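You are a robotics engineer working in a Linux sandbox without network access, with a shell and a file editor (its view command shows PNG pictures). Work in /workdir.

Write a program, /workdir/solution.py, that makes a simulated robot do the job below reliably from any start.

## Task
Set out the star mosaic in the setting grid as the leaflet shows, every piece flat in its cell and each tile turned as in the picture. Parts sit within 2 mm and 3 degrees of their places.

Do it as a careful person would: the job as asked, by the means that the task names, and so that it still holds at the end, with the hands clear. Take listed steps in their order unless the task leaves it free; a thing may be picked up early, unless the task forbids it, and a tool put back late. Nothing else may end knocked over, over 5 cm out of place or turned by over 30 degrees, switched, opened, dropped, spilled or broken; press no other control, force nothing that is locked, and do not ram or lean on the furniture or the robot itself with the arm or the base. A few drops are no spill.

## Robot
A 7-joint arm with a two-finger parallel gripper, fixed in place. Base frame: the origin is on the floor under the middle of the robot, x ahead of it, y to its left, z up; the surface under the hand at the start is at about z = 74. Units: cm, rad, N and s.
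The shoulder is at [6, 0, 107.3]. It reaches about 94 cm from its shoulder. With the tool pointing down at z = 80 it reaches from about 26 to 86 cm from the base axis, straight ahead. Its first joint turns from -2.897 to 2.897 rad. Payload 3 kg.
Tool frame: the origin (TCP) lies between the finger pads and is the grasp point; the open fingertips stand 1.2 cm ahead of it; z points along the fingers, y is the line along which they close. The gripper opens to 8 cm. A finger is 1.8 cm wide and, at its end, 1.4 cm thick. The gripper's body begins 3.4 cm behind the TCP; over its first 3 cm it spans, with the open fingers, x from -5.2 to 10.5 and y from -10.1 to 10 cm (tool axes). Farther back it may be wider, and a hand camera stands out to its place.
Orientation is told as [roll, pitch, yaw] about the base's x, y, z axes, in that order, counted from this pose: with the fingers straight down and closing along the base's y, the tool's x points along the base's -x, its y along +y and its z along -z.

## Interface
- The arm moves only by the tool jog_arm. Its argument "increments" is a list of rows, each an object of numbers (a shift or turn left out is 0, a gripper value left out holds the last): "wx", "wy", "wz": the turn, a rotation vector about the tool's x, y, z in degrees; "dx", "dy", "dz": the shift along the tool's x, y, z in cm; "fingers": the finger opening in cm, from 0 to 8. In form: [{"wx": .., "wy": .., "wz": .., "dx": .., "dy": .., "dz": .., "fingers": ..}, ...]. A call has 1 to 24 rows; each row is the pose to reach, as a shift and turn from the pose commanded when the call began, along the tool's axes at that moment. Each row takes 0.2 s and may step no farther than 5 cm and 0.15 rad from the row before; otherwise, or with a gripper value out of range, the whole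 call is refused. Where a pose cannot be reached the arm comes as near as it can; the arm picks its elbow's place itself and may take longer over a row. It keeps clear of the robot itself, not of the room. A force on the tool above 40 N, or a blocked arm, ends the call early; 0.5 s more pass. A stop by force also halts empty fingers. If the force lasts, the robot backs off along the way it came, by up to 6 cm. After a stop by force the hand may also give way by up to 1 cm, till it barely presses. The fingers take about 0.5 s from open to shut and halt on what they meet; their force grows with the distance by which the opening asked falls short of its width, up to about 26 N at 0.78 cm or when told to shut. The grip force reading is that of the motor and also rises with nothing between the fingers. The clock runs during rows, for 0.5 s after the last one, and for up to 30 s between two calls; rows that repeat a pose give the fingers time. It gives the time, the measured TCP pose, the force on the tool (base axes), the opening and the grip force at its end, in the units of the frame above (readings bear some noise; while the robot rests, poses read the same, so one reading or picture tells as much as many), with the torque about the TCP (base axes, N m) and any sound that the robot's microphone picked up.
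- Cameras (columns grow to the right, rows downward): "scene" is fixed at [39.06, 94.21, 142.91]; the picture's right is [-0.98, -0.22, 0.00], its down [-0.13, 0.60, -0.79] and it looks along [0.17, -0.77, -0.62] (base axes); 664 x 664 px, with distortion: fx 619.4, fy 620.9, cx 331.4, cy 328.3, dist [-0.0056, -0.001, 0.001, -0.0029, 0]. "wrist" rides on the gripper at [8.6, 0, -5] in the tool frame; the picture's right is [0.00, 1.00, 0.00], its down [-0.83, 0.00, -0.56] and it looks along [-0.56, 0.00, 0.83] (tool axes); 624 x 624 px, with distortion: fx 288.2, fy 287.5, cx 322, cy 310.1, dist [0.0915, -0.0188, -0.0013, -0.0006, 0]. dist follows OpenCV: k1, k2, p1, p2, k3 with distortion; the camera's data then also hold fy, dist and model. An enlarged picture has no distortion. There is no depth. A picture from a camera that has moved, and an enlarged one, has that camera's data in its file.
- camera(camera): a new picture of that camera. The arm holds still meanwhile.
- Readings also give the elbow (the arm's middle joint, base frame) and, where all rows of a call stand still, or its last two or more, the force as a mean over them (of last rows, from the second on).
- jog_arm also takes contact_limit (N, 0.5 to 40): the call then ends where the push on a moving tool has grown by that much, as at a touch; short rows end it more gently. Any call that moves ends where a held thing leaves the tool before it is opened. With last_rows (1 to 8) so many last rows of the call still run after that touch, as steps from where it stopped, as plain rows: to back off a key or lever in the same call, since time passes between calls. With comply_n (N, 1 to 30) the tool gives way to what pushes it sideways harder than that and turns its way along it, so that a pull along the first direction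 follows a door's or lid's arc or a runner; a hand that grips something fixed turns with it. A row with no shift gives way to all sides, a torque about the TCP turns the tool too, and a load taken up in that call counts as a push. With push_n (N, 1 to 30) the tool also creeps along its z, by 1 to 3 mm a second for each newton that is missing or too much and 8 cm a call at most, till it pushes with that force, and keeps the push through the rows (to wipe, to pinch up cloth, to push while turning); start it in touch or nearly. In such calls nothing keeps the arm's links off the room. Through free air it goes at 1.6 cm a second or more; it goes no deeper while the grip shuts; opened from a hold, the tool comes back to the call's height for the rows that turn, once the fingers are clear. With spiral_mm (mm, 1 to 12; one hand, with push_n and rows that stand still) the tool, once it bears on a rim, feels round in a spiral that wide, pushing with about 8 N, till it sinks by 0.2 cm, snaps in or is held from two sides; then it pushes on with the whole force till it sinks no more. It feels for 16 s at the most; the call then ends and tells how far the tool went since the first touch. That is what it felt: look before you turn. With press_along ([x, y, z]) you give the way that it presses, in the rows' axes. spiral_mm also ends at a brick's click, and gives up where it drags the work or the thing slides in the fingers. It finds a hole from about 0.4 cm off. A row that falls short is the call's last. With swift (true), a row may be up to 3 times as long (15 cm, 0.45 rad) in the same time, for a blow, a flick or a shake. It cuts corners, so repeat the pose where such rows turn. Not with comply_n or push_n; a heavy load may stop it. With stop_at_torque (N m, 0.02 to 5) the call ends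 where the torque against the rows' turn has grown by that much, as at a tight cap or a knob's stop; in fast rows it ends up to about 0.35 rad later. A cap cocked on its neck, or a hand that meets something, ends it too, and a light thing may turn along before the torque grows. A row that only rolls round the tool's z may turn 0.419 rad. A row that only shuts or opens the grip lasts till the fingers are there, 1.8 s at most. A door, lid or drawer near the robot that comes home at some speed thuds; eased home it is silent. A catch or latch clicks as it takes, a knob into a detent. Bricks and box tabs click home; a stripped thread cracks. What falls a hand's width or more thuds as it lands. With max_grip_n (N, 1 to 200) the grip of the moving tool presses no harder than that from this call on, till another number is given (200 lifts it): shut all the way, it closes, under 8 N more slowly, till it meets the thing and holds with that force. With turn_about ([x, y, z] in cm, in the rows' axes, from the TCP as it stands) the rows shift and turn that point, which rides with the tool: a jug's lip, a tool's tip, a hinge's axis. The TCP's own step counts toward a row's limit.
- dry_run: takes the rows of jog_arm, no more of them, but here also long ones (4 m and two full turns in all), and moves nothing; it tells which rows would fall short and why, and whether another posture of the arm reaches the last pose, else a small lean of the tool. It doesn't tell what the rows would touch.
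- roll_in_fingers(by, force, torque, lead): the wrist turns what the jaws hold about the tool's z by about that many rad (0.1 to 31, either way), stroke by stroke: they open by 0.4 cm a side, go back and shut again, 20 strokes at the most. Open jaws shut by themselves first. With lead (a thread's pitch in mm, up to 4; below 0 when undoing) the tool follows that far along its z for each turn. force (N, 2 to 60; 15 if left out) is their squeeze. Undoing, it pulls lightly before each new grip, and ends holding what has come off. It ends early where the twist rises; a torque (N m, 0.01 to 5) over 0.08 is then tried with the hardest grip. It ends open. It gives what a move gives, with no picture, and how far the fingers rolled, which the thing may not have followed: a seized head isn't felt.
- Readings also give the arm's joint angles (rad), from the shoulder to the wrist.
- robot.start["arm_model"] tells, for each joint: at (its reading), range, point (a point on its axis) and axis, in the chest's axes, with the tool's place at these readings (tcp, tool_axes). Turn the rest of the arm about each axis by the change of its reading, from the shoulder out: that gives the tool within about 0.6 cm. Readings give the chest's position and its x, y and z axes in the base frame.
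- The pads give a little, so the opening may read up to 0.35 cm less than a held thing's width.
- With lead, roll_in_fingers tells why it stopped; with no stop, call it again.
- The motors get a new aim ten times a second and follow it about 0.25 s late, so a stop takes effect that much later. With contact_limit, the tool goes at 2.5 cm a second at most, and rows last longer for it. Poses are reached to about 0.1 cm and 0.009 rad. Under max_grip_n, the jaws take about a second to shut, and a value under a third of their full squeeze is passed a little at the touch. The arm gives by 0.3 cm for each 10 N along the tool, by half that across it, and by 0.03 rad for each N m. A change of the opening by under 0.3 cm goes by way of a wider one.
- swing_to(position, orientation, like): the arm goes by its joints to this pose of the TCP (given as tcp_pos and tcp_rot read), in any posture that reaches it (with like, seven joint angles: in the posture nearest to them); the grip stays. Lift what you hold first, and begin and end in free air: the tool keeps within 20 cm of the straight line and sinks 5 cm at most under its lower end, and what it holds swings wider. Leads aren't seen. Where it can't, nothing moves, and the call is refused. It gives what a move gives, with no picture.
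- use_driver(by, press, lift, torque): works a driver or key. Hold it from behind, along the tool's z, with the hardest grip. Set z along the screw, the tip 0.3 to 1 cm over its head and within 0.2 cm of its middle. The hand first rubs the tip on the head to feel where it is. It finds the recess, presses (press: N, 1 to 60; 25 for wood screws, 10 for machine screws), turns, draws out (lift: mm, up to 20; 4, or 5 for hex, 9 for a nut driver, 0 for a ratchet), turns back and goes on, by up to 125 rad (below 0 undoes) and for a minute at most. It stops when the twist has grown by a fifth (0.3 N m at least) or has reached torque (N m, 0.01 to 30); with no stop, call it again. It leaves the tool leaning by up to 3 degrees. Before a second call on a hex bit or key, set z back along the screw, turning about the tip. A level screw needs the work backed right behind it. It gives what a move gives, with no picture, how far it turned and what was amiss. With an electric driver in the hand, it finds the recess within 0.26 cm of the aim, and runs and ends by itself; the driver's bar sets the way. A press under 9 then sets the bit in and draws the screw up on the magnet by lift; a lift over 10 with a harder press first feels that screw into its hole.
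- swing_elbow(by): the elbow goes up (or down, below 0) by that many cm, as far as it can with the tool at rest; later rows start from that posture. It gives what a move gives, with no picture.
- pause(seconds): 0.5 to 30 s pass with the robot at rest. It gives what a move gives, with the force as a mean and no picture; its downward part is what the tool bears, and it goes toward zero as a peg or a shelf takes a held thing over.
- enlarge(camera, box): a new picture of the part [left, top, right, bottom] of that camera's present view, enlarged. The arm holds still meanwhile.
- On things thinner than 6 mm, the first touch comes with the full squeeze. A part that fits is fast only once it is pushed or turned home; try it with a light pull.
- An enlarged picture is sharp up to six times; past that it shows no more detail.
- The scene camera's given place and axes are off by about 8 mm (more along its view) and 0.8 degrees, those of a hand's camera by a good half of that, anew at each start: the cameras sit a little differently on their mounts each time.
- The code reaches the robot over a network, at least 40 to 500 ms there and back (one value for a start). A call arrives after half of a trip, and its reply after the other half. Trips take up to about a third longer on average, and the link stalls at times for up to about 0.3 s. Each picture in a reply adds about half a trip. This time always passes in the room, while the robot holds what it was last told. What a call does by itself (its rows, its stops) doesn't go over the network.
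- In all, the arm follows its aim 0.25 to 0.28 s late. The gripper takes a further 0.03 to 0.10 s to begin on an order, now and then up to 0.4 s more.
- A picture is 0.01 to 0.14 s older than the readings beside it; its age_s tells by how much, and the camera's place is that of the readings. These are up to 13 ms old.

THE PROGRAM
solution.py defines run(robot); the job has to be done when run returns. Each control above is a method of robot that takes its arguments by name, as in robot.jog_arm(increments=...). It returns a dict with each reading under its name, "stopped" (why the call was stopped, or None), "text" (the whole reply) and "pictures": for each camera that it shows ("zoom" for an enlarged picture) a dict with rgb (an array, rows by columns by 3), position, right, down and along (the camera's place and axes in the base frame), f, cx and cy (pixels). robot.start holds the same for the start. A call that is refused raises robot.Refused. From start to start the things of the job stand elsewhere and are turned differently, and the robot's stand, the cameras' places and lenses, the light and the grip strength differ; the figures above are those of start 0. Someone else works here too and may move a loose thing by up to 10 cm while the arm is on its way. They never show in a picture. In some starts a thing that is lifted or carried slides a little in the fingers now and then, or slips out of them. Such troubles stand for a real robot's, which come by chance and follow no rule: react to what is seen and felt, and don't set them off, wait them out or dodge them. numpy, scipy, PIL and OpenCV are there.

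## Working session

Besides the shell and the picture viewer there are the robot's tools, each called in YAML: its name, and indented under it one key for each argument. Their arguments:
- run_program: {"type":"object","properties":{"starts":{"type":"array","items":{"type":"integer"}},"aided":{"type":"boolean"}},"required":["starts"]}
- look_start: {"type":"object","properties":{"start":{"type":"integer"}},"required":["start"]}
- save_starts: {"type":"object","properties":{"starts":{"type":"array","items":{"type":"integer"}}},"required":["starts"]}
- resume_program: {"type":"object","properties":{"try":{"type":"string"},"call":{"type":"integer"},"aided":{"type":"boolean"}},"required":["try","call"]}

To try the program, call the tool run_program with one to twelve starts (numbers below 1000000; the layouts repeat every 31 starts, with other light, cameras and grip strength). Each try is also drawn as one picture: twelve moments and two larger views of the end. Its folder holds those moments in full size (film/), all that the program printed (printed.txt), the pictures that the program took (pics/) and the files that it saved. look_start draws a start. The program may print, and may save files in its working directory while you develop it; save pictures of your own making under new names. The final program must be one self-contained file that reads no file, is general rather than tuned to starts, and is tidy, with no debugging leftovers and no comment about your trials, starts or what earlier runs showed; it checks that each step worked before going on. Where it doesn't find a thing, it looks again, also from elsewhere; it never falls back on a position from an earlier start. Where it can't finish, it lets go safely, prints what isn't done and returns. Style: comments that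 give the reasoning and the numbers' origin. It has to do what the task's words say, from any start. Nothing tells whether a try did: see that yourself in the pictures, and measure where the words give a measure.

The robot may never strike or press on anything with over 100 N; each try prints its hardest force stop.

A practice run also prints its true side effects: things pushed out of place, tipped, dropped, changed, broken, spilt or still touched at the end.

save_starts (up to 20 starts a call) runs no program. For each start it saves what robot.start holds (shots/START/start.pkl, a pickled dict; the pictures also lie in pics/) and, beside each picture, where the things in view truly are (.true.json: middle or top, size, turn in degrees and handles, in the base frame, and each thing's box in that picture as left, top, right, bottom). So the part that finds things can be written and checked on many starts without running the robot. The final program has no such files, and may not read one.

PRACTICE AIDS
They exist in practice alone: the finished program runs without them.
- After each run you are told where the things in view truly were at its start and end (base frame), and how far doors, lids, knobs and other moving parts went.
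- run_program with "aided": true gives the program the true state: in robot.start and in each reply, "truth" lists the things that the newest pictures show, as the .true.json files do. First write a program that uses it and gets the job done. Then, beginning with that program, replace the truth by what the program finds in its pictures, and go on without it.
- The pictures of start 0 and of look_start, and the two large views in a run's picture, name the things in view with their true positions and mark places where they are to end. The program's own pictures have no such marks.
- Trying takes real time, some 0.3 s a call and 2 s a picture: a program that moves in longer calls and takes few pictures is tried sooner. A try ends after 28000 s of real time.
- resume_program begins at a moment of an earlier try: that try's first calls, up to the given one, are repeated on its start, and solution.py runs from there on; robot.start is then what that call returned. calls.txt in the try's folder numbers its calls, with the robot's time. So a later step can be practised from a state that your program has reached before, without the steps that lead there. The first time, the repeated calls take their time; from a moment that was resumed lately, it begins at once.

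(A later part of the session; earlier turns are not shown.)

```bash
cd /workdir && ls && ls dev dev/parts && wc -l dev/parts/* && cat dev/build.sh && cat dev/parts/1_*.py dev/parts/2_*.py
```

```text
dev
pics
runs
shots
solution.py
start0
tmp
trace.txt
dev:
build.sh
dbg.py
lib.py
off.py
parts
sol.py
x1.py
xhead.py

dev/parts:
1_base.py
2_view.py
3_pieces.py
4_arm.py
5_bench.py
6_plan.py
7_job.py
  162 dev/parts/1_base.py
  223 dev/parts/2_view.py
  222 dev/parts/3_pieces.py
  122 dev/parts/4_arm.py
  108 dev/parts/5_bench.py
  136 dev/parts/6_plan.py
  298 dev/parts/7_job.py
 1271 total
#!/bin/bash
cd /workdir; cat dev/parts/[1-8]_*.py > dev/sol.py
if [ "$1" = final ]; then cp dev/sol.py solution.py; elif [ -n "$1" ]; then cat dev/sol.py dev/$1.py > solution.py; fi
"""Sets out the star mosaic in the setting grid, step by step as the leaflet shows.

The hand camera is first calibrated on the grid's four screws and the grid's height is
felt. Each piece is then looked at from close by, pinched by its top few millimetres (so
that the fingertips stay above the pieces already set), measured in the hand, lowered into
its cell, let go and checked in a picture. Pieces beyond the upright hand's reach are first
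fetched with a leaning hand. Units are cm, rad and N; poses are 4 x 4 matrices.
"""
import itertools
from collections import namedtuple

import cv2
import numpy as np
from scipy import fft, ndimage
from scipy.optimize import least_squares
from scipy.spatial.transform import Rotation

# The pieces and the grid, measured in enlarged pictures and by touch. A piece's frame
# lies in the middle of its top face, the grid's frame in the middle of its cells' floor.
THICK = 1.0
HALF = {"sun": (2.4, 2.4), "point": (2.4, 2.4), "diamond": (2.4, 2.4), "strip": (10.2, 0.9)}
SAME_TURNS = {"sun": (0,), "point": (0,), "diamond": (0, 1, 2, 3), "strip": (0, 2)}
SUN_DISC, SUN_RING = 3.47, 3.87   # radii about the tile's (+, +) corner
DIAMOND = 1.07                    # half the red diamond's diagonal
PITCH = 5.2                       # from rib to rib
RIM = 11.5                        # from the grid's middle to its screws and strip channels
GRID_HALF = 13.1
PLATE = 0.8                       # the cells' floor above the table
RIB = 0.5                         # wedge-shaped, so a cell catches a piece 0.17 off
SCREW = 0.58                      # the screw heads above the cells' floor

# The leaflet: an A3 card that leans back by 30 degrees on a stand.
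CARD_HEIGHT, CARD_LEAN = 26.5, np.radians(30)
BOX_DEPTH, BOX_HEIGHT = 11.0, 7.0   # the stock boxes' room, behind the card's foot
TABLE = 74.0                        # as the robot's description gives it; felt exactly later

# The hand, from the robot's description (tool axes).
TIP = 1.2                         # fingertips ahead of the TCP
FINGER_WIDE, FINGER_THICK = 1.8, 1.4
HAND_BOXES = (((-5.2, 5.2), (-10.1, 10.1), (-10.0, -3.4)),    # body
              ((5.2, 10.5), (-3.0, 3.0), (-8.0, -3.4)))       # camera
DOWN = np.diag([-1.0, 1.0, -1.0, 1.0])                        # the tool at zero angles


class Setback(Exception):
    """A step that didn't work and may be tried anew."""


class Trouble(Exception):
    """Something that keeps the job from going on."""


# ---------------------------------------------------------------- geometry

def pose(at=(0, 0, 0), turn=(0, 0, 0)):
    """The pose with this position and rotation vector."""
    matrix = np.eye(4)
    matrix[:3, :3] = Rotation.from_rotvec(turn).as_matrix()
    matrix[:3, 3] = at
    return matrix


def flat(at, yaw=0.0):
    return pose(at, (0, 0, yaw))


def raised(matrix, height):
    return pose((0, 0, height)) @ matrix


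def inverse(matrix):
    return np.linalg.inv(matrix)


def place_points(matrix, points):
    return np.asarray(points, float) @ matrix[:3, :3].T + matrix[:3, 3]


def turn_of(matrix):
    return Rotation.from_matrix(matrix[:3, :3]).as_rotvec()


def yaw_of(matrix):
    return np.arctan2(matrix[1, 0] - matrix[0, 1], matrix[0, 0] + matrix[1, 1])


def tilt_of(matrix):
    return np.arccos(min(1.0, abs(matrix[2, 2])))


def wrap(angle):
    return (angle + np.pi) % (2 * np.pi) - np.pi


def apart(a, b):
    """The level distance between two poses."""
    return np.hypot(*(a[:2, 3] - b[:2, 3]))


def mean_pose(poses):
    offsets = [inverse(poses[0]) @ other for other in poses]
    return poses[0] @ pose(np.mean([o[:3, 3] for o in offsets], 0),
                           np.mean([turn_of(o) for o in offsets], 0))


def box_points(spans, step=np.inf):
    """Points that fill a box, no farther apart than step (its corners by default)."""
    axes = [np.linspace(a, b, max(2, int(np.ceil((b - a) / step)) + 1)) for a, b in spans]
    return np.stack(np.meshgrid(*axes, indexing="ij"), -1).reshape(-1, 3)


def ramp(value, zero, one):
    return np.clip((value - zero) / (one - zero), 0, 1)


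class Piece:
    """A tile or strip. The (+, +) corner is a sun's middle and a point's blue corner."""

    def __init__(self, kind, where, score=0.0):
        self.kind, self.pose, self.score = kind, where, score
        self.failures = 0

    def points(self, step=np.inf):
        a, b = HALF[self.kind]
        return place_points(self.pose, box_points(((-a, a), (-b, b), (-THICK, 0)), step))

    def top_at(self, points, margin):
        """The height of the top face at these points, or -inf beside it."""
        normal, middle = self.pose[:3, 2], self.pose[:3, 3]
        level = points[..., :2] - middle[:2]
        rise = -(level @ normal[:2]) / normal[2]
        local = level @ self.pose[:2, :2] + rise[..., None] * self.pose[2, :2]
        over = np.all(np.abs(local) < np.add(HALF[self.kind], margin), -1)
        return np.where(over, middle[2] + rise, -np.inf)


Slot = namedtuple("Slot", "name kind pose")


def mosaic(grid):
    """The places of the pieces, in the order of the leaflet's steps.

    Each step is one piece, repeated in quarter turns about the middle. The suns meet in
    the middle; each point has its blue corner at a corner of the block of suns.
    """
    inner, outer = PITCH / 2, 1.5 * PITCH
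    steps = ((2, "sun", inner, inner, 2), (3, "point", outer, inner, 1),
             (4, "point", outer, -inner, 2), (5, "diamond", outer, outer, 0),
             (6, "strip", RIM, 0, 1))
    return [Slot(f"step {step}, {kind} {n + 1}", kind,
                 grid @ flat((0, 0, 0), n * np.pi / 2) @ flat((x, y, THICK), turn * np.pi / 2))
            for step, kind, x, y, turn in steps for n in range(4)]


def misfit(found, wanted, kind):
    """How far a piece is from a pose: level shift, turn, and its corners' worst height."""
    offset = inverse(wanted) @ found
    turn = min(abs(wrap(yaw_of(offset) - n * np.pi / 2)) for n in SAME_TURNS[kind])
    rise = abs(offset[2, 3]) + np.abs(offset[2, :2]) @ HALF[kind]
    return np.hypot(*offset[:2, 3]), turn, rise


# ---------------------------------------------------------------- pictures

def camera_pose(picture):
    axes = np.array([picture[name] for name in ("right", "down", "along")], float).T
    return pose(picture["position"], Rotation.from_matrix(axes).as_rotvec())


# The hand camera as the robot's description states it, in tool axes.
STATED_MOUNT = pose((8.6, 0, -5.12), Rotation.from_euler("xyz", (-34.2, 0, 90), True).as_rotvec())


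class View:
    """A picture, the pose it was taken from, and which of its pixels show the table."""

    def __init__(self, picture, gap=None):
        self.raw, self.gap, self.stated = picture["rgb"], gap, camera_pose(picture)
        self.tool = self.stated @ inverse(STATED_MOUNT)
        self.focal = np.array([picture["f"], picture.get("fy", picture["f"])], float)
        self.centre = np.array([picture["cx"], picture["cy"]], float)
        self.dist = picture.get("dist", np.zeros(5))
        self.correct(np.eye(4), 1.0)

    def correct(self, mount, balance):
        """Applies the camera's error on its mount and a colour balance."""
        self.camera, self.rgb = self.stated @ mount, (self.raw * balance).astype(np.float32)
        self.clear = np.zeros(self.raw.shape[:2], np.uint8)
        self.clear[2:-2, 2:-2] = 1
        if self.gap is not None:
            self.hide_hand(self.gap)

    def project(self, points, camera=None):
        """The pixels of points; those far outside the field of view go to -1000."""
        local = place_points(inverse(self.camera if camera is None else camera), points)
        depth = np.maximum(local[..., 2], 1e-3)
        x, y = local[..., 0] / depth, local[..., 1] / depth
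        r2 = x * x + y * y
        k1, k2, p1, p2, k3 = self.dist
        radial = 1 + r2 * (k1 + r2 * (k2 + r2 * k3))
        bent = np.stack([x * radial + 2 * p1 * x * y + p2 * (r2 + 2 * x * x),
                         y * radial + p1 * (r2 + 2 * y * y) + 2 * p2 * x * y], -1)
        return np.where(r2[..., None] < 3.5, bent * self.focal + self.centre, -1000.0)

    def hide(self, points):
        """Marks the pixels that the convex hull of these points covers."""
        pixels = self.project(points)
        pixels = pixels[pixels[:, 0] != -1000.0]
        if len(pixels) > 2:
            cv2.fillConvexPoly(self.clear, cv2.convexHull(np.int32(pixels)), 0)

    def hide_hand(self, gap):
        for side in (-1, 1):
            pad = ((-1.0, 1.0), (gap / 2 + 0.03, gap / 2 + 1.55), (-1.0, TIP + 0.1))
            root = ((-1.3, 1.3), (gap / 2 + 0.2, gap / 2 + 3.0), (-3.6, -2.2))
            neck = ((-1.1, 1.1), (gap / 2 + 0.1, gap / 2 + 1.8), (-1.0, -0.6))
            for boxes in ((pad,), (neck, root)):
                corners = np.vstack([box_points(box) for box in boxes]) * (1, side, 1)
                self.hide(place_points(self.tool, corners))
        self.hide(place_points(self.tool, box_points(((-3, 2.2), (-10, 10), (-7, -3.3)), 1.0)))

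    def sample(self, pixels, image=None):
        """The colours at a 2-D array of pixels, and whether each is in clear view."""
        pixels = pixels.astype(np.float32)
        colours = cv2.remap(self.rgb if image is None else image, pixels, None, cv2.INTER_LINEAR)
        return colours, cv2.remap(self.clear, pixels, None, cv2.INTER_NEAREST) > 0


class Map:
    """A view as seen from straight above: the plane of a frame, to scale.

    Rows run along the frame's x and columns along its y.
    """

    def __init__(self, view, frame, half, scale):
        self.frame, self.scale = frame, scale
        self.middle = np.round(np.multiply(half, scale) * np.ones(2)).astype(int)
        index = np.stack(np.indices(2 * self.middle + 1), -1)
        self.points = self.point(index)
        # Smoothing first keeps fine grain from folding into the coarser map.
        distance = np.linalg.norm(view.camera[:3, 3] - frame[:3, 3])
        blur = 0.35 * view.focal[0] / distance / scale
        image = cv2.GaussianBlur(view.rgb, (0, 0), blur) if blur > 0.5 else view.rgb
        self.rgb, self.seen = view.sample(view.project(self.points), image)
        self.light = self.rgb.mean(-1) + 2
        red, green, blue = np.moveaxis(self.rgb + 2, -1, 0)
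        self.warm, self.red = (red - blue) / (red + blue), (red - green) / (red + green)

    def point(self, index):
        level = (np.asarray(index) - self.middle) / self.scale
        return level @ self.frame[:3, :2].T + self.frame[:3, 3]

    def stencil(self, radius, yaw):
        """The x and y of a template's pixels, in a frame turned by yaw against the map's."""
        count = int(np.ceil(radius * self.scale))
        u, v = (np.indices((2 * count + 1,) * 2) - count) / self.scale
        return u * np.cos(yaw) + v * np.sin(yaw), v * np.cos(yaw) - u * np.sin(yaw)


def correlator(image, radius):
    """A function that slides a centred template (up to this radius) over the image."""
    shape = [fft.next_fast_len(size + 2 * radius + 1, True) for size in image.shape]
    spectrum = fft.rfft2(image.astype(np.float32), shape)

    def correlate(template):
        start = template.shape[0] // 2
        product = spectrum * fft.rfft2(template[::-1, ::-1].astype(np.float32), shape)
        whole = fft.irfft2(product, shape)
        return whole[start:start + image.shape[0], start:start + image.shape[1]]
    return correlate


def unit_sum(weights):
    return weights / weights.sum()


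# ---------------------------------------------------------------- the grid and the leaflet

def find_grid(view, frame, half, yaws):
    """The likeliest pose of the empty grid in a frame's plane, and its score (0 to 1).

    It is told by its colour (a grey square on wood) and by its dark lines together.
    """
    top = Map(view, frame, half, 4.0)
    shade = np.log(top.light)
    lines = cv2.morphologyEx(shade, cv2.MORPH_BLACKHAT, np.ones((5, 5), np.uint8))
    inside = ndimage.binary_erosion(top.seen, iterations=2)
    radius = 23.0
    lines_at = correlator(ramp(lines, 0.02, 0.2) * inside, int(radius * top.scale))
    # Under any colour cast the wood is warmer than the grid by about 0.35.
    grey = (0.2 - np.clip(top.warm, -0.15, 0.5)) / 0.35
    grey_at = correlator(grey * top.seen, int(radius * top.scale))
    best = (-1.0, frame)
    for yaw in yaws:
        x, y = top.stencil(radius, yaw)
        out = np.maximum(abs(x), abs(y))
        off_rib = np.minimum(*(abs((v + PITCH / 2) % PITCH - PITCH / 2) for v in (x, y)))
        field = out < 2 * PITCH + 0.5
        ribs = unit_sum(field * ramp(off_rib, 0.45, 0.1)) - unit_sum(field * (off_rib > 0.8))
        square = unit_sum(out < GRID_HALF) - unit_sum(abs(out - GRID_HALF - 1.5) < 1.2)
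        score = np.sqrt(np.clip(lines_at(ribs), 0, 1) * np.clip(grey_at(square), 0, 1))
        index = np.unravel_index(score.argmax(), score.shape)
        if score[index] > best[0]:
            best = (score[index], flat(top.point(index), yaw_of(frame) + yaw))
    return best


def screw_points(grid):
    return place_points(grid, [(x, y, SCREW) for x in (-RIM, RIM) for y in (-RIM, RIM)])


def find_screw(view, point, radius):
    """The pixel of the dark socket in a screw's head near this point, or None."""
    top = Map(view, flat(point), radius + 0.7, 50.0)
    if not top.seen.all():
        return None
    shade, blob = np.log(top.light), 0
    for size in (0.13 * top.scale, 0.2 * top.scale):
        xx, yy, xy = (ndimage.gaussian_filter(shade, size, order) * size ** 2
                      for order in ((2, 0), (0, 2), (1, 1)))
        blob = blob + np.maximum(xx * yy - xy ** 2, 0) * (xx > 0)
    blob[np.linalg.norm(top.points - point, axis=-1) > radius] = 0
    index = np.unravel_index(blob.argmax(), blob.shape)
    if blob[index] < 3e-4:
        return None
    return view.project(top.point(ndimage.center_of_mass(np.maximum(blob - 0.8 * blob[index], 0))))


def calibrate(views, sights, grid, floor=None):
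    """The hand camera's true place on its mount and the grid's pose, from sights of the screws.

    A sight is (view number, screw number, pixel). Upright views cannot tell the camera's
    height on the hand from the grid's height: a felt floor settles that. Also returns
    each sight's error in pixels.
    """
    def unpack(x):
        return pose(x[:3], x[3:6]), grid @ flat(x[6:9], x[9])

    def pixel_errors(x):
        mount, found = unpack(x)
        screws = screw_points(found)
        cameras = [view.stated @ pose(own[:3], own[3:]) @ mount
                   for view, own in zip(views, x[10:].reshape(-1, 6))]
        return np.array([views[v].project(screws[s], cameras[v]) - pixel for v, s, pixel in sights])

    # Spreads: the stated error of the mount, and the noise of each reading of the pose.
    mount_spread = np.repeat((0.6, 0.012), 3)
    reading_spread = np.tile(np.repeat((0.025, 0.0008), 3), len(views))

    def residuals(x):
        height = 0.0 if floor is None else (grid[2, 3] + x[8] - floor) / 0.005
        return np.r_[pixel_errors(x).ravel() / 0.2, x[:6] / mount_spread,
                     x[10:] / reading_spread, height]

    x = np.zeros(10 + 6 * len(views))
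    for loss in ("soft_l1", "cauchy"):
        x = least_squares(residuals, x, loss=loss, f_scale=2.0, x_scale="jac", max_nfev=60).x
    return (*unpack(x), np.linalg.norm(pixel_errors(x), axis=1))


def find_card(view, table):
    """The middle of the leaflet's foot (x pointing behind it) and half its width, or None.

    table is the grid's frame at the table's height; the card stands beyond the grid.
    """
    top = Map(view, table @ pose((GRID_HALF + 9, 0, 0)), (8.5, 36), 6.0)
    white = top.seen & (abs(top.warm) < 0.16) & (top.light > 1.15 * np.median(top.light[:8]))
    # Tiles are narrower than 8 cm, so only the card's blank lower margin holds such a line.
    white = cv2.morphologyEx(white.astype(np.uint8), cv2.MORPH_OPEN,
                             np.ones((2, int(8 * top.scale) | 1), np.uint8))
    columns = np.flatnonzero(white.any(0))
    if len(columns) < 30 * top.scale:
        return None
    rows = white[:, columns].argmax(0).astype(float)
    middle = abs(columns - np.median(columns)) < 15 * top.scale
    line = least_squares(lambda k: k[0] * columns[middle] + k[1] - rows[middle],
                         (0.0, np.median(rows)), loss="cauchy").x
    foot = columns[abs(np.polyval(line, columns) - rows) < 0.7 * top.scale]
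    ends = top.point([(np.polyval(line, c), c) for c in (foot.min(), foot.max())])
    along = ends[1] - ends[0]
    if not 36 < np.linalg.norm(along) < 50:
        return None
    return flat(ends.mean(0), np.arctan2(-along[0], along[1])), np.linalg.norm(along) / 2
```

```bash
cd /workdir && cat dev/parts/3_*.py dev/parts/4_*.py
```

```text
# ---------------------------------------------------------------- the pieces

# Colours as they come out once the picture is balanced on the grid's grey.
GREY = 130.0
BLUE, ORANGE, CREAM, RED = np.array([(40, 62, 125), (181, 130, 35), (205, 192, 172), (154, 69, 43)])
ANY = np.zeros(3)
BEVEL = 0.03   # the rounded edges make a piece look this much smaller all round

# How freely a fit may shift and turn a piece, along and about the piece's own axes.
LYING = np.array([1, 1, 1e-4, 1e-5, 1e-5, 0.3])
FREE = np.array([1, 1, 1, 0.2, 0.2, 0.3])


def colour_classes(top):
    """How much each pixel of a map looks like each glaze, from 0 to 1.

    Balanced, warm is 0.3 on wood, 0 on the grid, 0.1 on cream, 0.7 on orange and -0.5 on
    blue; red is 0.15 on wood and 0.37 on red. Cream is 2.2 times as light as wood, the
    grid 1.4 times and a strip 0.4 times. The limits leave room for shadow and glare.
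    """
    wood = top.seen & (abs(top.warm - 0.3) < 0.08) & (top.red < 0.2)
    grey = top.seen & (abs(top.warm) < 0.04)
    levels = np.r_[top.light[wood], top.light[grey] / 1.4]
    light = top.light / (np.median(levels) if len(levels) else GREY / 1.4)
    neutral = ramp(top.warm, 0.22, 0.15) * ramp(top.warm, -0.2, -0.1)
    tinted = np.maximum(ramp(top.warm, 0.015, 0.055), ramp(light, 1.7, 2.0))
    classes = {"blue": ramp(top.warm, -0.06, -0.22),
               "orange": ramp(top.warm, 0.38, 0.5) * ramp(top.red, 0.3, 0.25) * ramp(light, 0.5, 0.8),
               "red": ramp(top.red, 0.18, 0.26),
               "cream": neutral * tinted * ramp(light, 0.9, 1.25),
               "black": neutral * (0.45 + 0.55 * ramp(light, 0.95, 0.65))}
    return {name: share * top.seen for name, share in classes.items()}


def pattern(kind, x, y):
    """Where a piece shows which glaze, and a band just round it."""
    a, b = HALF[kind]
    out = np.maximum(abs(x) - a, abs(y) - b)
    face = ramp(out, 0.0, -0.25)
    if kind == "sun":
        radius = np.hypot(x - a, y - b)
        parts = {"orange": radius < SUN_DISC - 0.1, "blue": radius > SUN_RING + 0.1}
    elif kind == "point":
        parts = {"blue": x + y > 0.15, "cream": x + y < -0.15}
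    elif kind == "diamond":
        parts = {"red": abs(x) + abs(y) < DIAMOND - 0.15, "cream": abs(x) + abs(y) > DIAMOND + 0.2}
    else:
        parts = {"black": True}
    # A strip's side is as black as its top, so the band keeps farther off.
    near = 0.6 if kind == "strip" else 0.15
    band = (out > near) & (out < near + 0.6)
    return {name: face * part for name, part in parts.items()}, band


def spot_pieces(view, frame, half, kinds=tuple(HALF)):
    """Pieces whose top lies near a frame's plane, by their patterns; good to about 0.3 cm."""
    top = Map(view, frame, half, 4.0)
    radius = int(13 * top.scale)
    shares = {name: correlator(share, radius) for name, share in colour_classes(top).items()}
    found = []
    for kind in kinds:
        period = 2 * np.pi / len(SAME_TURNS[kind])
        step = np.radians(2.5 if kind == "strip" else 7.5)
        best, best_yaw = np.zeros(top.seen.shape), np.zeros(top.seen.shape)
        for yaw in np.arange(0, period, step):
            parts, band = pattern(kind, *top.stencil(np.hypot(*HALF[kind]) + 1.6, yaw))
            score = 1.0
            for name, part in parts.items():
                weight = 0.9 if kind == "strip" else 0.35
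                score = score * np.clip(shares[name](unit_sum(part) - weight * unit_sum(band)), 0, 1)
            score = score ** (1 / len(parts))
            best_yaw[score > best] = yaw
            best = np.maximum(best, score)
        peaks = (best == ndimage.maximum_filter(best, 9)) & (best > 0.4)
        found += [Piece(kind, flat(top.point(index), yaw_of(frame) + best_yaw[tuple(index)]),
                        best[tuple(index)]) for index in np.argwhere(peaks)]
    return distinct(found)


def overlap(a, b):
    """Whether two finds claim the same room."""
    return any(np.isfinite(one.top_at(other.pose[:3, 3], 0.6)) for one, other in ((a, b), (b, a)))


def distinct(pieces):
    """The pieces, best first, without those that overlap a better one."""
    kept = []
    for piece in sorted(pieces, key=lambda piece: -piece.score):
        if not any(overlap(piece, other) for other in kept):
            kept.append(piece)
    return kept


def edges(kind, eye, feet):
    """Points on the edges that an eye sees, all in the piece's frame.

    Returns the points, their tangents, the change of colour towards the tangent's left
    (zero where any will do) and the number of the edge each lies on. With feet, the lower
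    edges of the sides that face the eye count too.
    """
    a, b = np.subtract(HALF[kind], BEVEL)
    lines = []

    def line(start, end, z, change):
        start, end = np.r_[start, z], np.r_[end, z]
        length = np.linalg.norm(end - start)
        count = int(np.clip(length / 0.25, 8, 36))
        share = np.linspace(0.22 / length, 1 - 0.22 / length, count)[:, None]
        lines.append((start + share * (end - start), np.tile((end - start) / length, (count, 1)), change))

    corners = np.array([(a, b), (-a, b), (-a, -b), (a, -b)])
    for start, end in zip(corners, np.roll(corners, -1, 0)):
        middle = (start + end) / 2
        faces_eye = (eye[:2] - middle) @ middle > 0
        if not (faces_eye and feet and kind == "strip"):
            line(start, end, 0, ANY)
        if faces_eye and feet:
            line(start, end, -THICK, ANY)
    if kind == "point":
        line((-a, b), (a, -b), 0, BLUE - CREAM)
    elif kind == "diamond":
        tips = DIAMOND * np.array([(1, 0), (0, 1), (-1, 0), (0, -1)])
        for start, end in zip(tips, np.roll(tips, -1, 0)):
            line(start, end, 0, RED - CREAM)
    elif kind == "sun":
        angle = np.linspace(np.pi + 0.1, 1.5 * np.pi - 0.1, 18)
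        ray = np.c_[np.cos(angle), np.sin(angle), 0 * angle]
        for radius, change in ((SUN_DISC, ORANGE - CREAM), (SUN_RING, CREAM - BLUE)):
            lines.append(((*HALF[kind], 0) + radius * ray, np.cross((0, 0, 1), ray), change))
    counts = [len(points) for points, _, _ in lines]
    return (np.vstack([points for points, _, _ in lines]), np.vstack([way for _, way, _ in lines]),
            np.repeat([change for _, _, change in lines], counts, 0),
            np.repeat(np.arange(len(lines)), counts))


Trace = namedtuple("Trace", "points normals pixels strength scale line inner")


def trace_edges(view, kind, where, window, feet):
    """Where the picture shows a piece's edges, searched within window cm across each."""
    points, tangents, changes, line = edges(kind, (inverse(where) @ view.camera)[:3, 3], feet)
    world = place_points(where, points)
    pixels = view.project(world)
    along = view.project(place_points(where, points + 0.08 * tangents)) - pixels
    # Pictures run clockwise, so the tangent's left on the top face is (dy, -dx) there.
    normals = along[:, ::-1] * (1, -1) / (np.linalg.norm(along, axis=1, keepdims=True) + 1e-9)
    aside = view.project(place_points(where, points + 0.08 * np.cross((0, 0, 1), tangents))) - pixels
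    scale = np.maximum(np.sum(aside * normals, 1) / 0.08,
                       0.7 * view.focal[0] / np.linalg.norm(world - view.camera[:3, 3], axis=1))
    scale = np.minimum(scale, 80.0)
    reach = np.maximum(window * scale, 2.0)
    step = max(0.5, reach.max() / 24)
    count = int(np.ceil((reach.max() + 3) / step))
    offsets = np.arange(-count, count + 1) * step
    across = pixels[:, None] + offsets[:, None] * normals[:, None]
    samples = [view.sample(across + shift * along[:, None]) for shift in (-1.5, -0.5, 0.5, 1.5)]
    colours = np.mean([colour for colour, _ in samples], 0)
    seen = np.all([clear for _, clear in samples], 0)
    blur = max(1.0, 0.012 * np.median(scale), step)
    slope = ndimage.gaussian_filter1d(colours, blur / step, 1, order=1) * 2.5 * blur / step
    slope /= ndimage.gaussian_filter1d(colours.mean(-1), 2 * blur / step, 1)[..., None] + 30
    size = np.linalg.norm(changes, axis=1)
    strength = np.where(size[:, None] > 0, np.einsum("ijk,ik->ij", slope, changes / (size[:, None] + 1e-9)),
                        np.linalg.norm(slope, axis=-1))
    strength *= ndimage.minimum_filter1d(seen, 2 * int(2 / step + 0.5) + 1, 1)
    peak = np.zeros(strength.shape, bool)
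    peak[:, 1:-1] = (strength[:, 1:-1] > strength[:, :-2]) & (strength[:, 1:-1] >= strength[:, 2:])
    closeness = np.clip(1 - 0.7 * (offsets / reach[:, None]) ** 2, 0, 1) * (abs(offsets) <= reach[:, None])
    merit = np.sqrt(np.maximum(strength, 0)) * closeness * peak
    at = np.clip(merit.argmax(1), 1, 2 * count - 1)
    rows = np.arange(len(at))
    before, here, after = (strength[rows, at + shift] for shift in (-1, 0, 1))
    between = np.clip(0.5 * (before - after) / np.minimum(before - 2 * here + after, -1e-9), -0.5, 0.5)
    pixels = pixels + (offsets[at] + between * step)[:, None] * normals
    keep = np.all(seen | (abs(offsets) > 3), 1)
    return Trace(*(values[keep] for values in
                   (points, normals, pixels, here * (merit[rows, at] > 0), scale, line, size > 0)))


def fit_piece(view, kind, start, spread, windows=(0.5, 0.3, 0.15, 0.1), feet=False):
    """Fits a piece's edges to a picture. Its score is the share of them that were met."""
    def errors(x):
        return np.sum((view.project(place_points(moved(x), trace.points)) - trace.pixels) * trace.normals, 1)

    def moved(x):
        return start @ pose(x[:3], x[3:])

    x = np.zeros(6)
    for window in windows:
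        trace = trace_edges(view, kind, moved(x), window, feet)
        if len(trace.points) < 30:
            return Piece(kind, start, 0.0)
        # Steps under 6 % of the brightness are grain. An edge is met within 0.03 cm or 0.7 px.
        trust = ramp(trace.strength, 0.06, 0.25)
        noise = np.maximum(0.03 * trace.scale, 0.7)
        for _ in range(3):
            error = errors(x)
            slopes = np.stack([(errors(x + 1e-4 * unit) - error) / 1e-4 for unit in np.eye(6)], 1)
            stray = error / np.maximum(noise, 0.3 * window * trace.scale)
            weight = trust / noise ** 2 / (1 + stray ** 2) ** 2
            normal = slopes.T @ (weight[:, None] * slopes) + np.diag(spread ** -2.0)
            x -= np.linalg.solve(normal, slopes.T @ (weight * error) + x / spread ** 2)
    met = ramp(trace.strength, 0.05, 0.1) * ramp(abs(errors(x)) / noise, 2.0, 1.0)
    # Each edge counts alike, or a strip's short ends would have no say. The glaze's edges
    # count as much as the outline: they alone tell a tile's kind and turn.
    shares = []
    for inner in {False, kind != "strip"}:
        lines = np.unique(trace.line[trace.inner == inner])
        shares.append(np.mean([met[trace.line == n].mean() for n in lines]) if len(lines) else 0.0)
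    return Piece(kind, moved(x), np.prod(shares) ** (1 / len(shares)))


def pattern_match(view, piece):
    """How well a piece's face shows the glazes of its kind, from 0 to 1."""
    top = Map(view, piece.pose, np.add(HALF[piece.kind], 3), 6.0)
    classes = colour_classes(top)
    x, y, _ = np.moveaxis(place_points(inverse(piece.pose), top.points), -1, 0)
    parts, _ = pattern(piece.kind, x, y)
    return min(np.sum(classes[name] * part) / max(np.sum(top.seen * part), 0.3 * part.sum())
               for name, part in parts.items())


# ---------------------------------------------------------------- the arm

# The last joint lets the upright hand turn this far from the arm's own direction.
YAW_RANGE = (-1.8, 3.4)


def tool_pose(reply):
    return pose(reply["tcp_pos"], Rotation.from_euler("xyz", reply["tcp_rot"]).as_rotvec()) @ DOWN


def upright(at, yaw):
    return flat(at, yaw) @ DOWN


class Arm:
    """Moves the tool between poses in the base frame.

    Rows count from the commanded pose, which no reading gives, so it is kept in aim.
    """

    def __init__(self, robot):
        self.robot = robot
        self.read(robot.start)
        self.aim = self.tool
        self.shoulder = np.add(robot.start["chest position"], robot.start["arm_model"]["point"][1])

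    def read(self, reply):
        self.tool, self.gap = tool_pose(reply), reply["finger_gap"]

    def bearing(self, where):
        return np.arctan2(*(where[:2, 3] - self.shoulder[:2])[::-1])

    def wrist_turn(self, tool):
        """The tool's yaw from the arm's direction, counted so that it never crosses the stop."""
        middle = np.mean(YAW_RANGE)
        return middle + wrap(yaw_of(tool @ DOWN) - self.bearing(tool) - middle)

    def spare_reach(self, tool):
        """How much farther the arm could stretch, from the lengths in its model.

        The sixth joint lies 20.7 behind the TCP and 8.8 to the side, at most 71.4 from
        the shoulder.
        """
        way = tool[:3, 3] - self.shoulder
        along = way @ tool[:3, 2]
        return 71.4 - np.hypot(along - 20.7, np.sqrt(way @ way - along ** 2) - 8.8)

    def reaches(self, tool):
        return self.spare_reach(tool) > 0.3 and YAW_RANGE[0] < self.wrist_turn(tool) < YAW_RANGE[1]

    def glide(self, start, end, step, turn=0.14, eased=True):
        """The poses of a straight move in steps up to these; yaw and lean change apart."""
        def parts(tool):
            yaw = self.bearing(tool) + self.wrist_turn(tool)
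            return np.r_[tool[:3, 3], turn_of(tool @ DOWN @ flat((0, 0, 0), -yaw)), yaw]

        first, change = parts(start), parts(end) - parts(start)
        steps = max(np.linalg.norm(change[:3]) / step,
                    (np.linalg.norm(change[3:6]) + abs(change[6])) / turn, 0.1)
        # The eased move is 1.5 times as fast as its mean at its fastest.
        shares = np.linspace(0, 1, int(np.ceil(steps * (1.5 if eased else 1))) + 1)[1:]
        if eased:
            shares = shares ** 2 * (3 - 2 * shares)
        return [pose(x[:3], x[3:6]) @ upright((0, 0, 0), x[6]) for x in first + shares[:, None] * change]

    def rows(self, poses):
        offsets = inverse(self.aim) @ np.array(poses)
        return [dict(zip(("dx", "dy", "dz", "wx", "wy", "wz"),
                         np.r_[offset[:3, 3], np.degrees(turn_of(offset))].tolist())) for offset in offsets]

    def can_pass(self, stations):
        """Whether the robot itself finds the way through these poses within reach."""
        for turn in (0.5, 0.8, 1.2, 2.0):
            poses = [p for start, end in zip([self.aim] + stations, stations)
                     for p in self.glide(start, end, 30 * turn, turn, eased=False)]
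            if len(poses) <= 24:
                break
        try:
            return "would fall short" not in self.robot.dry_run(increments=self.rows(poses))
        except self.robot.Refused:
            return False

    def follow(self, poses, fingers=None, **options):
        """Runs through poses. Returns whether a touch that was asked for ended the move."""
        for first in range(0, len(poses), 24):
            part = poses[first:first + 24]
            rows = self.rows(part)
            if fingers is not None:
                rows[0]["fingers"] = float(np.clip(fingers, 0, 8))
            reply = self.robot.jog_arm(increments=rows, **options)
            self.read(reply)
            if reply["stopped"] and "row's line" in reply["stopped"]:
                way = part[-1][:3, 3] - self.aim[:3, 3]
                share = (self.tool[:3, 3] - self.aim[:3, 3]) @ way / (way @ way + 1e-9)
                rest = inverse(self.aim) @ part[-1]
                self.aim = self.aim @ pose(share * rest[:3, 3], np.clip(share, 0, 1) * turn_of(rest))
                return True
            if reply["stopped"] or "out of reach" in reply["text"]:
                self.aim = self.tool
                raise Setback(reply["stopped"] or "a pose was out of reach")
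            self.aim = part[-1]
        return False

    def move(self, target, step=2.0, fingers=None):
        self.follow(self.glide(self.aim, target, step), fingers)

    def feel(self, target, limit=3.0):
        """Creeps to a pose, or till it touches; 0.15 a row keeps the overshoot to a few newtons."""
        return self.follow(self.glide(self.aim, target, 0.15, eased=False), contact_limit=limit)

    def set_fingers(self, gap):
        self.follow([self.aim] * 2, gap)

    def unwind(self, target):
        """Swings the empty hand to an upright pose, in the arm's plain elbow-up posture."""
        yaw, bearing = yaw_of(target @ DOWN), self.bearing(target)
        self.read(self.robot.swing_to(position=target[:3, 3].tolist(), orientation=[0.0, 0.0, float(yaw)],
                                      like=[float(bearing), 0.2, 0.0, 2.1, 0.0, 0.8,
                                            float(-self.wrist_turn(target))]))
        self.aim = target
```

```bash
cd /workdir && cat dev/parts/5_*.py dev/parts/6_*.py
```

```text
# ---------------------------------------------------------------- what is known of the table

BODY = np.vstack([box_points(box, 2.0) for box in HAND_BOXES])


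def fingertips(gap):
    tip = box_points(((-FINGER_WIDE / 2, FINGER_WIDE / 2), (gap / 2, gap / 2 + FINGER_THICK), (TIP, TIP)), 0.5)
    return np.unique(np.vstack([tip, tip * (1, -1, 1)]), axis=0)


def slid_to(where, eye, height):
    """A pose moved along an eye's line of sight to another height."""
    sight = where[:3, 3] - eye[:3, 3]
    return pose(sight * (height - where[2, 3]) / sight[2]) @ where


class Bench:
    """The grid, the leaflet, the loose pieces and those already set."""

    def __init__(self, grid, card, card_half):
        self.grid, self.card, self.card_half = grid, card, card_half
        self.table = grid[2, 3] - PLATE
        self.loose, self.seated = [], {}

    def card_points(self):
        slope = box_points(((0, 0), (-self.card_half, self.card_half), (0, CARD_HEIGHT)), 2.0)
        slope[:, 0] = slope[:, 2] * np.tan(CARD_LEAN)
        return place_points(self.card, slope)

    def mark_spots(self):
        """Notes where pieces may be put down: the box round those found is surely table."""
        places = place_points(inverse(self.grid), [self.grid[:3, 3]] +
                              [piece.pose[:3, 3] for piece in self.loose if piece.score > 0.6])
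        spans = (*zip(places.min(0)[:2], places.max(0)[:2]), (THICK - PLATE,) * 2)
        self.spots = place_points(self.grid, np.unique(box_points(spans, 1.5), axis=0))

    def over_grid(self, points, margin):
        return np.abs(place_points(inverse(self.grid), points)[..., :2]).max(-1) < GRID_HALF + margin

    def surface(self, points, margin, skip=None):
        """The height of whatever lies under these points, or within margin of them."""
        height = np.where(self.over_grid(points, margin), self.grid[2, 3] + RIB, self.table)
        for piece in [*self.loose, *self.seated.values()]:
            if piece is not skip:
                height = np.maximum(height, piece.top_at(points, margin))
        behind, along, _ = np.moveaxis(place_points(inverse(self.card), points), -1, 0)
        card = np.clip(behind / np.tan(CARD_LEAN), 0, CARD_HEIGHT) * (abs(along) < self.card_half + 1.2)
        return np.maximum(height, self.table + np.maximum(card, BOX_HEIGHT * (behind > BOX_DEPTH)))

    def room(self, tools, points, margin, skip=None):
        """How high points of the tool stay above everything, at each of these poses."""
        world = np.array([place_points(tool, points) for tool in tools])
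        return np.min(world[..., 2] - self.surface(world, margin, skip), -1)

    def measure(self, view, rough):
        """The exact pose of a find. A piece lies flat on the table unless something props it."""
        kind, level = rough.kind, flat(rough.pose[:3, 3], yaw_of(rough.pose))
        lying = Piece(kind, slid_to(level, view.camera, self.table + THICK))
        if not self.over_grid(lying.points(2.0), -0.5).any():
            lying = fit_piece(view, kind, lying.pose, LYING, feet=kind == "strip")
            if lying.score > 0.75:
                return lying
        starts = [rough.pose] + [slid_to(level, view.camera, self.table + height)
                                 for height in (1.5, 2.0, 2.4, 2.8)]
        fits = [fit_piece(view, kind, start, FREE, feet=kind == "strip") for start in starts]
        propped = [fit for fit in fits if fit.score > max(0.6, lying.score + 0.15)
                   and tilt_of(fit.pose) < 0.5 and self.table + 1.25 < fit.pose[2, 3] < self.table + 3.5
                   and fit.points()[:, 2].min() > self.table - 0.3]
        return max(propped, key=lambda fit: fit.score, default=lying)

    def scan(self, view, centre, half, on_grid=False):
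        """Brings the loose pieces round a point up to date with a view."""
        frame = flat((*centre[:2], self.table + THICK), yaw_of(self.grid))

        def well_seen(piece):
            top = piece.points(1.2)
            top = top[top[:, 2] >= np.median(top[:, 2])]
            sight = view.camera[:3, 3] - piece.pose[:3, 3]
            return (np.all(np.abs((inverse(frame) @ piece.pose)[:2, 3]) < np.subtract(half, 2))
                    and sight[2] > 0.4 * np.linalg.norm(sight)
                    and view.sample(view.project(top)[None])[1].mean() > 0.85)

        def counts(piece):
            return well_seen(piece) and (on_grid or not self.over_grid(piece.pose[:3, 3], 0))

        finds = spot_pieces(view, frame, half)
        if on_grid:
            finds += [piece for piece in spot_pieces(view, raised(self.grid, RIB + THICK), GRID_HALF + 6)]
        # Glare may hide a known piece's colours, but hardly its edges.
        known = [piece for piece in self.loose if counts(piece)]
        finds += [piece for piece in known if not any(overlap(piece, find) for find in finds)]
        fits = [self.measure(view, find) for find in finds if counts(find) and not self.is_seated(find, 0.6)]
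        fits = distinct([fit for fit in fits if fit.score > 0.5 and not self.is_seated(fit, 0.4)])
        for fit in fits:
            fit.failures = max([old.failures for old in self.loose
                                if old.kind == fit.kind and overlap(old, fit)], default=0)
        self.loose = fits + [old for old in self.loose
                             if old not in known and not any(overlap(old, fit) for fit in fits)]
        return fits

    def is_seated(self, piece, within):
        for other in self.seated.values():
            shift, turn, _ = misfit(piece.pose, other.pose, piece.kind)
            if other.kind == piece.kind and shift < within and turn < 0.15:
                return True
        return False


# ---------------------------------------------------------------- choosing grasps

# A piece goes from the tool pose grasp, fingers open to gap, to the pose goal.
Plan = namedtuple("Plan", "piece grasp gap goal")

HOVER = 5.5   # from this high a whole strip and a tile's neighbours are in view
PINCH = 0.38  # the grip's depth for setting: less than the 0.5 by which pieces top the ribs


def width_of(piece):
    return 2 * HALF[piece.kind][1]


def grasp_pose(piece, quarter, offset, depth, lean=0.0):
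    """The tool across a piece, its fingertips' lowest edge depth below the top.

    The hand camera is on the side of negative offsets; a positive lean lifts it.
    """
    tip = (offset, 0, FINGER_WIDE / 2 * abs(np.sin(lean)) - depth)
    return piece.pose @ flat((0, 0, 0), quarter * np.pi / 2) @ pose(tip, (0, lean, 0)) @ DOWN @ pose((0, 0, -TIP))


def tool_at_goal(plan):
    return plan.goal @ inverse(plan.piece.pose) @ plan.grasp


class Planner:
    """Finds grasps that the arm reaches and that leave room for fingers and hand."""

    def __init__(self, arm, bench):
        self.arm, self.bench = arm, bench

    def hand_cost(self, tool, skip=None):
        """None where the hand can't be; more than 0 where its body comes near something."""
        room = self.bench.room([tool], BODY, 0.3, skip)[0]
        return None if room < 0 or not self.arm.reaches(tool) else max(0.0, 2 - room)

    def opening(self, piece, grasp):
        """The roomiest opening with which the fingers get down beside a piece, and its cost."""
        for play, margin, cost in ((1.2, 0.3, 0), (0.8, 0.15, 2), (0.5, 0.05, 6)):
            gap = width_of(piece) + play
            if self.bench.room([grasp], fingertips(gap), margin, piece)[0] > 0.04:
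                return gap, cost
        return None, None

    def grasps(self, piece, offsets, depths, leans):
        """All workable grasps of these kinds, as (cost, grasp, gap)."""
        quarters = (0, 2) if piece.kind == "strip" else range(4)
        for quarter, offset, depth, lean in itertools.product(quarters, offsets, depths, leans):
            grasp = grasp_pose(piece, quarter, offset, depth, lean)
            cost = self.hand_cost(grasp)
            if cost is not None and self.arm.reaches(raised(grasp, HOVER)):
                gap, tight = self.opening(piece, grasp)
                if gap:
                    # After each failure another side of the piece is favoured.
                    cost += tight + piece.failures * (3 + 2 * ((quarter + piece.failures) % 2))
                    yield cost, grasp, gap, (offset, depth, lean)

    def way_cost(self, start, end):
        return 0.03 * apart(start, end) + 0.5 * abs(self.arm.wrist_turn(start) - self.arm.wrist_turn(end))

    def direct(self, pieces, slot):
        """The best plan that takes one of these pieces straight to a slot, or None."""
        plans = []
        for piece in pieces:
            # Gripped 1 cm off its middle, a strip has both ends in the camera's view.
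            offsets = (-1.0,) if piece.kind == "strip" else (0.0,)
            for cost, grasp, gap, _ in self.grasps(piece, offsets, (PINCH,), (0.0,)):
                for turn in SAME_TURNS[slot.kind]:
                    plan = Plan(piece, grasp, gap, slot.pose @ flat((0, 0, 0), turn * np.pi / 2))
                    tool = tool_at_goal(plan)
                    near = self.hand_cost(tool, piece)
                    if near is not None:
                        # With no neighbour under the fingers the piece goes right down.
                        held_up = self.bench.room([tool], fingertips(width_of(piece)), 0, piece)[0] < 0
                        plans.append((cost + near + 1.5 * held_up + self.way_cost(grasp, tool)
                                      + 2 * self.way_cost(self.arm.aim, grasp), plan))
        return min(plans, key=lambda entry: entry[0], default=(0, None))[1]

    def free_spots(self, piece, yaw):
        """Poses on the bare table where a piece has finger room all round."""
        bench = self.bench
        a, b = HALF[piece.kind]
        patch = place_points(flat((0, 0, 0), yaw), box_points(((-a, a), (-b, b), (0, 0)), 2.0))
        covered = bench.surface(bench.spots[:, None] + patch, 2.6, piece) > bench.table
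        return [flat(spot, yaw) for spot in bench.spots[~covered.any(1)]]

    def relay(self, pieces):
        """The best plan that takes one of these pieces to a handier spot, or None."""
        grasps = []
        for piece in pieces:
            reach = HALF[piece.kind][0] - 1.0
            offsets = np.linspace(-reach, reach, 9 if piece.kind == "strip" else 5)
            leans = (0.0, -0.12, -0.24, 0.15, 0.3, 0.4, 0.5, 0.6)
            for cost, grasp, gap, (offset, depth, lean) in self.grasps(piece, offsets, (0.8, 0.4), leans):
                cost += (2 * abs(offset) / reach + 6 * abs(lean) - 10 * depth
                         + 2 * self.way_cost(self.arm.aim, grasp))
                grasps.append((cost, piece, grasp, gap))
        for _, piece, grasp, gap in sorted(grasps, key=lambda entry: entry[0])[:12]:
            if self.arm.can_pass([raised(grasp, HOVER), grasp]):
                for goal in self.goals(piece, grasp):
                    plan = Plan(piece, grasp, gap, goal)
                    tool = tool_at_goal(plan)
                    if self.arm.can_pass([raised(grasp, HOVER), grasp, raised(tool, 3), tool]):
                        return plan
        return None

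    def goals(self, piece, grasp):
        """The best few spots to put down a piece that is held like this."""
        held, goals = inverse(piece.pose) @ grasp, []
        for turn in (0.0, -0.4, 0.4, -0.8, 0.8, -1.57, 1.57):
            for goal in self.free_spots(piece, yaw_of(piece.pose) + turn):
                tool = goal @ held
                spare = self.arm.spare_reach(upright(raised(goal, 1)[:3, 3], 0))
                if spare > 2 and self.arm.reaches(tool) and apart(goal, piece.pose) > 3:
                    # A hand that leans outwards straightens the wrist as the arm draws in.
                    goals.append((self.way_cost(grasp, tool) + abs(turn) + 0.3 * tilt_of(tool) * spare, goal))
        ranked = (goal for _, goal in sorted(goals, key=lambda entry: entry[0])
                  if self.hand_cost(goal @ held, piece) is not None)
        return itertools.islice(ranked, 0, 12, 4)

    def route(self, end, points, step):
        """Poses to end that keep points of the tool clear, drawing back or up if need be."""
        start, routes = self.arm.aim, []
        needed = min(0.8, *self.bench.room([start, end], points, 0.5)) - 0.05
        for back, up in ((0, 0), (0, 1.2), (3, 0), (7, 0), (7, 2), (12, 2), (12, 6), (18, 12)):
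            shift = pose(-back * self.bench.grid[:3, 0] + (0, 0, up))
            stations = [start, shift @ start, shift @ end, end] if back or up else [start, end]
            poses = [p for a, b in zip(stations, stations[1:]) for p in self.arm.glide(a, b, step)]
            room = self.bench.room(poses, points, 0.5).min()
            if room >= needed:
                return poses
            routes.append((room, poses))
        return max(routes, key=lambda entry: entry[0])[1]
```

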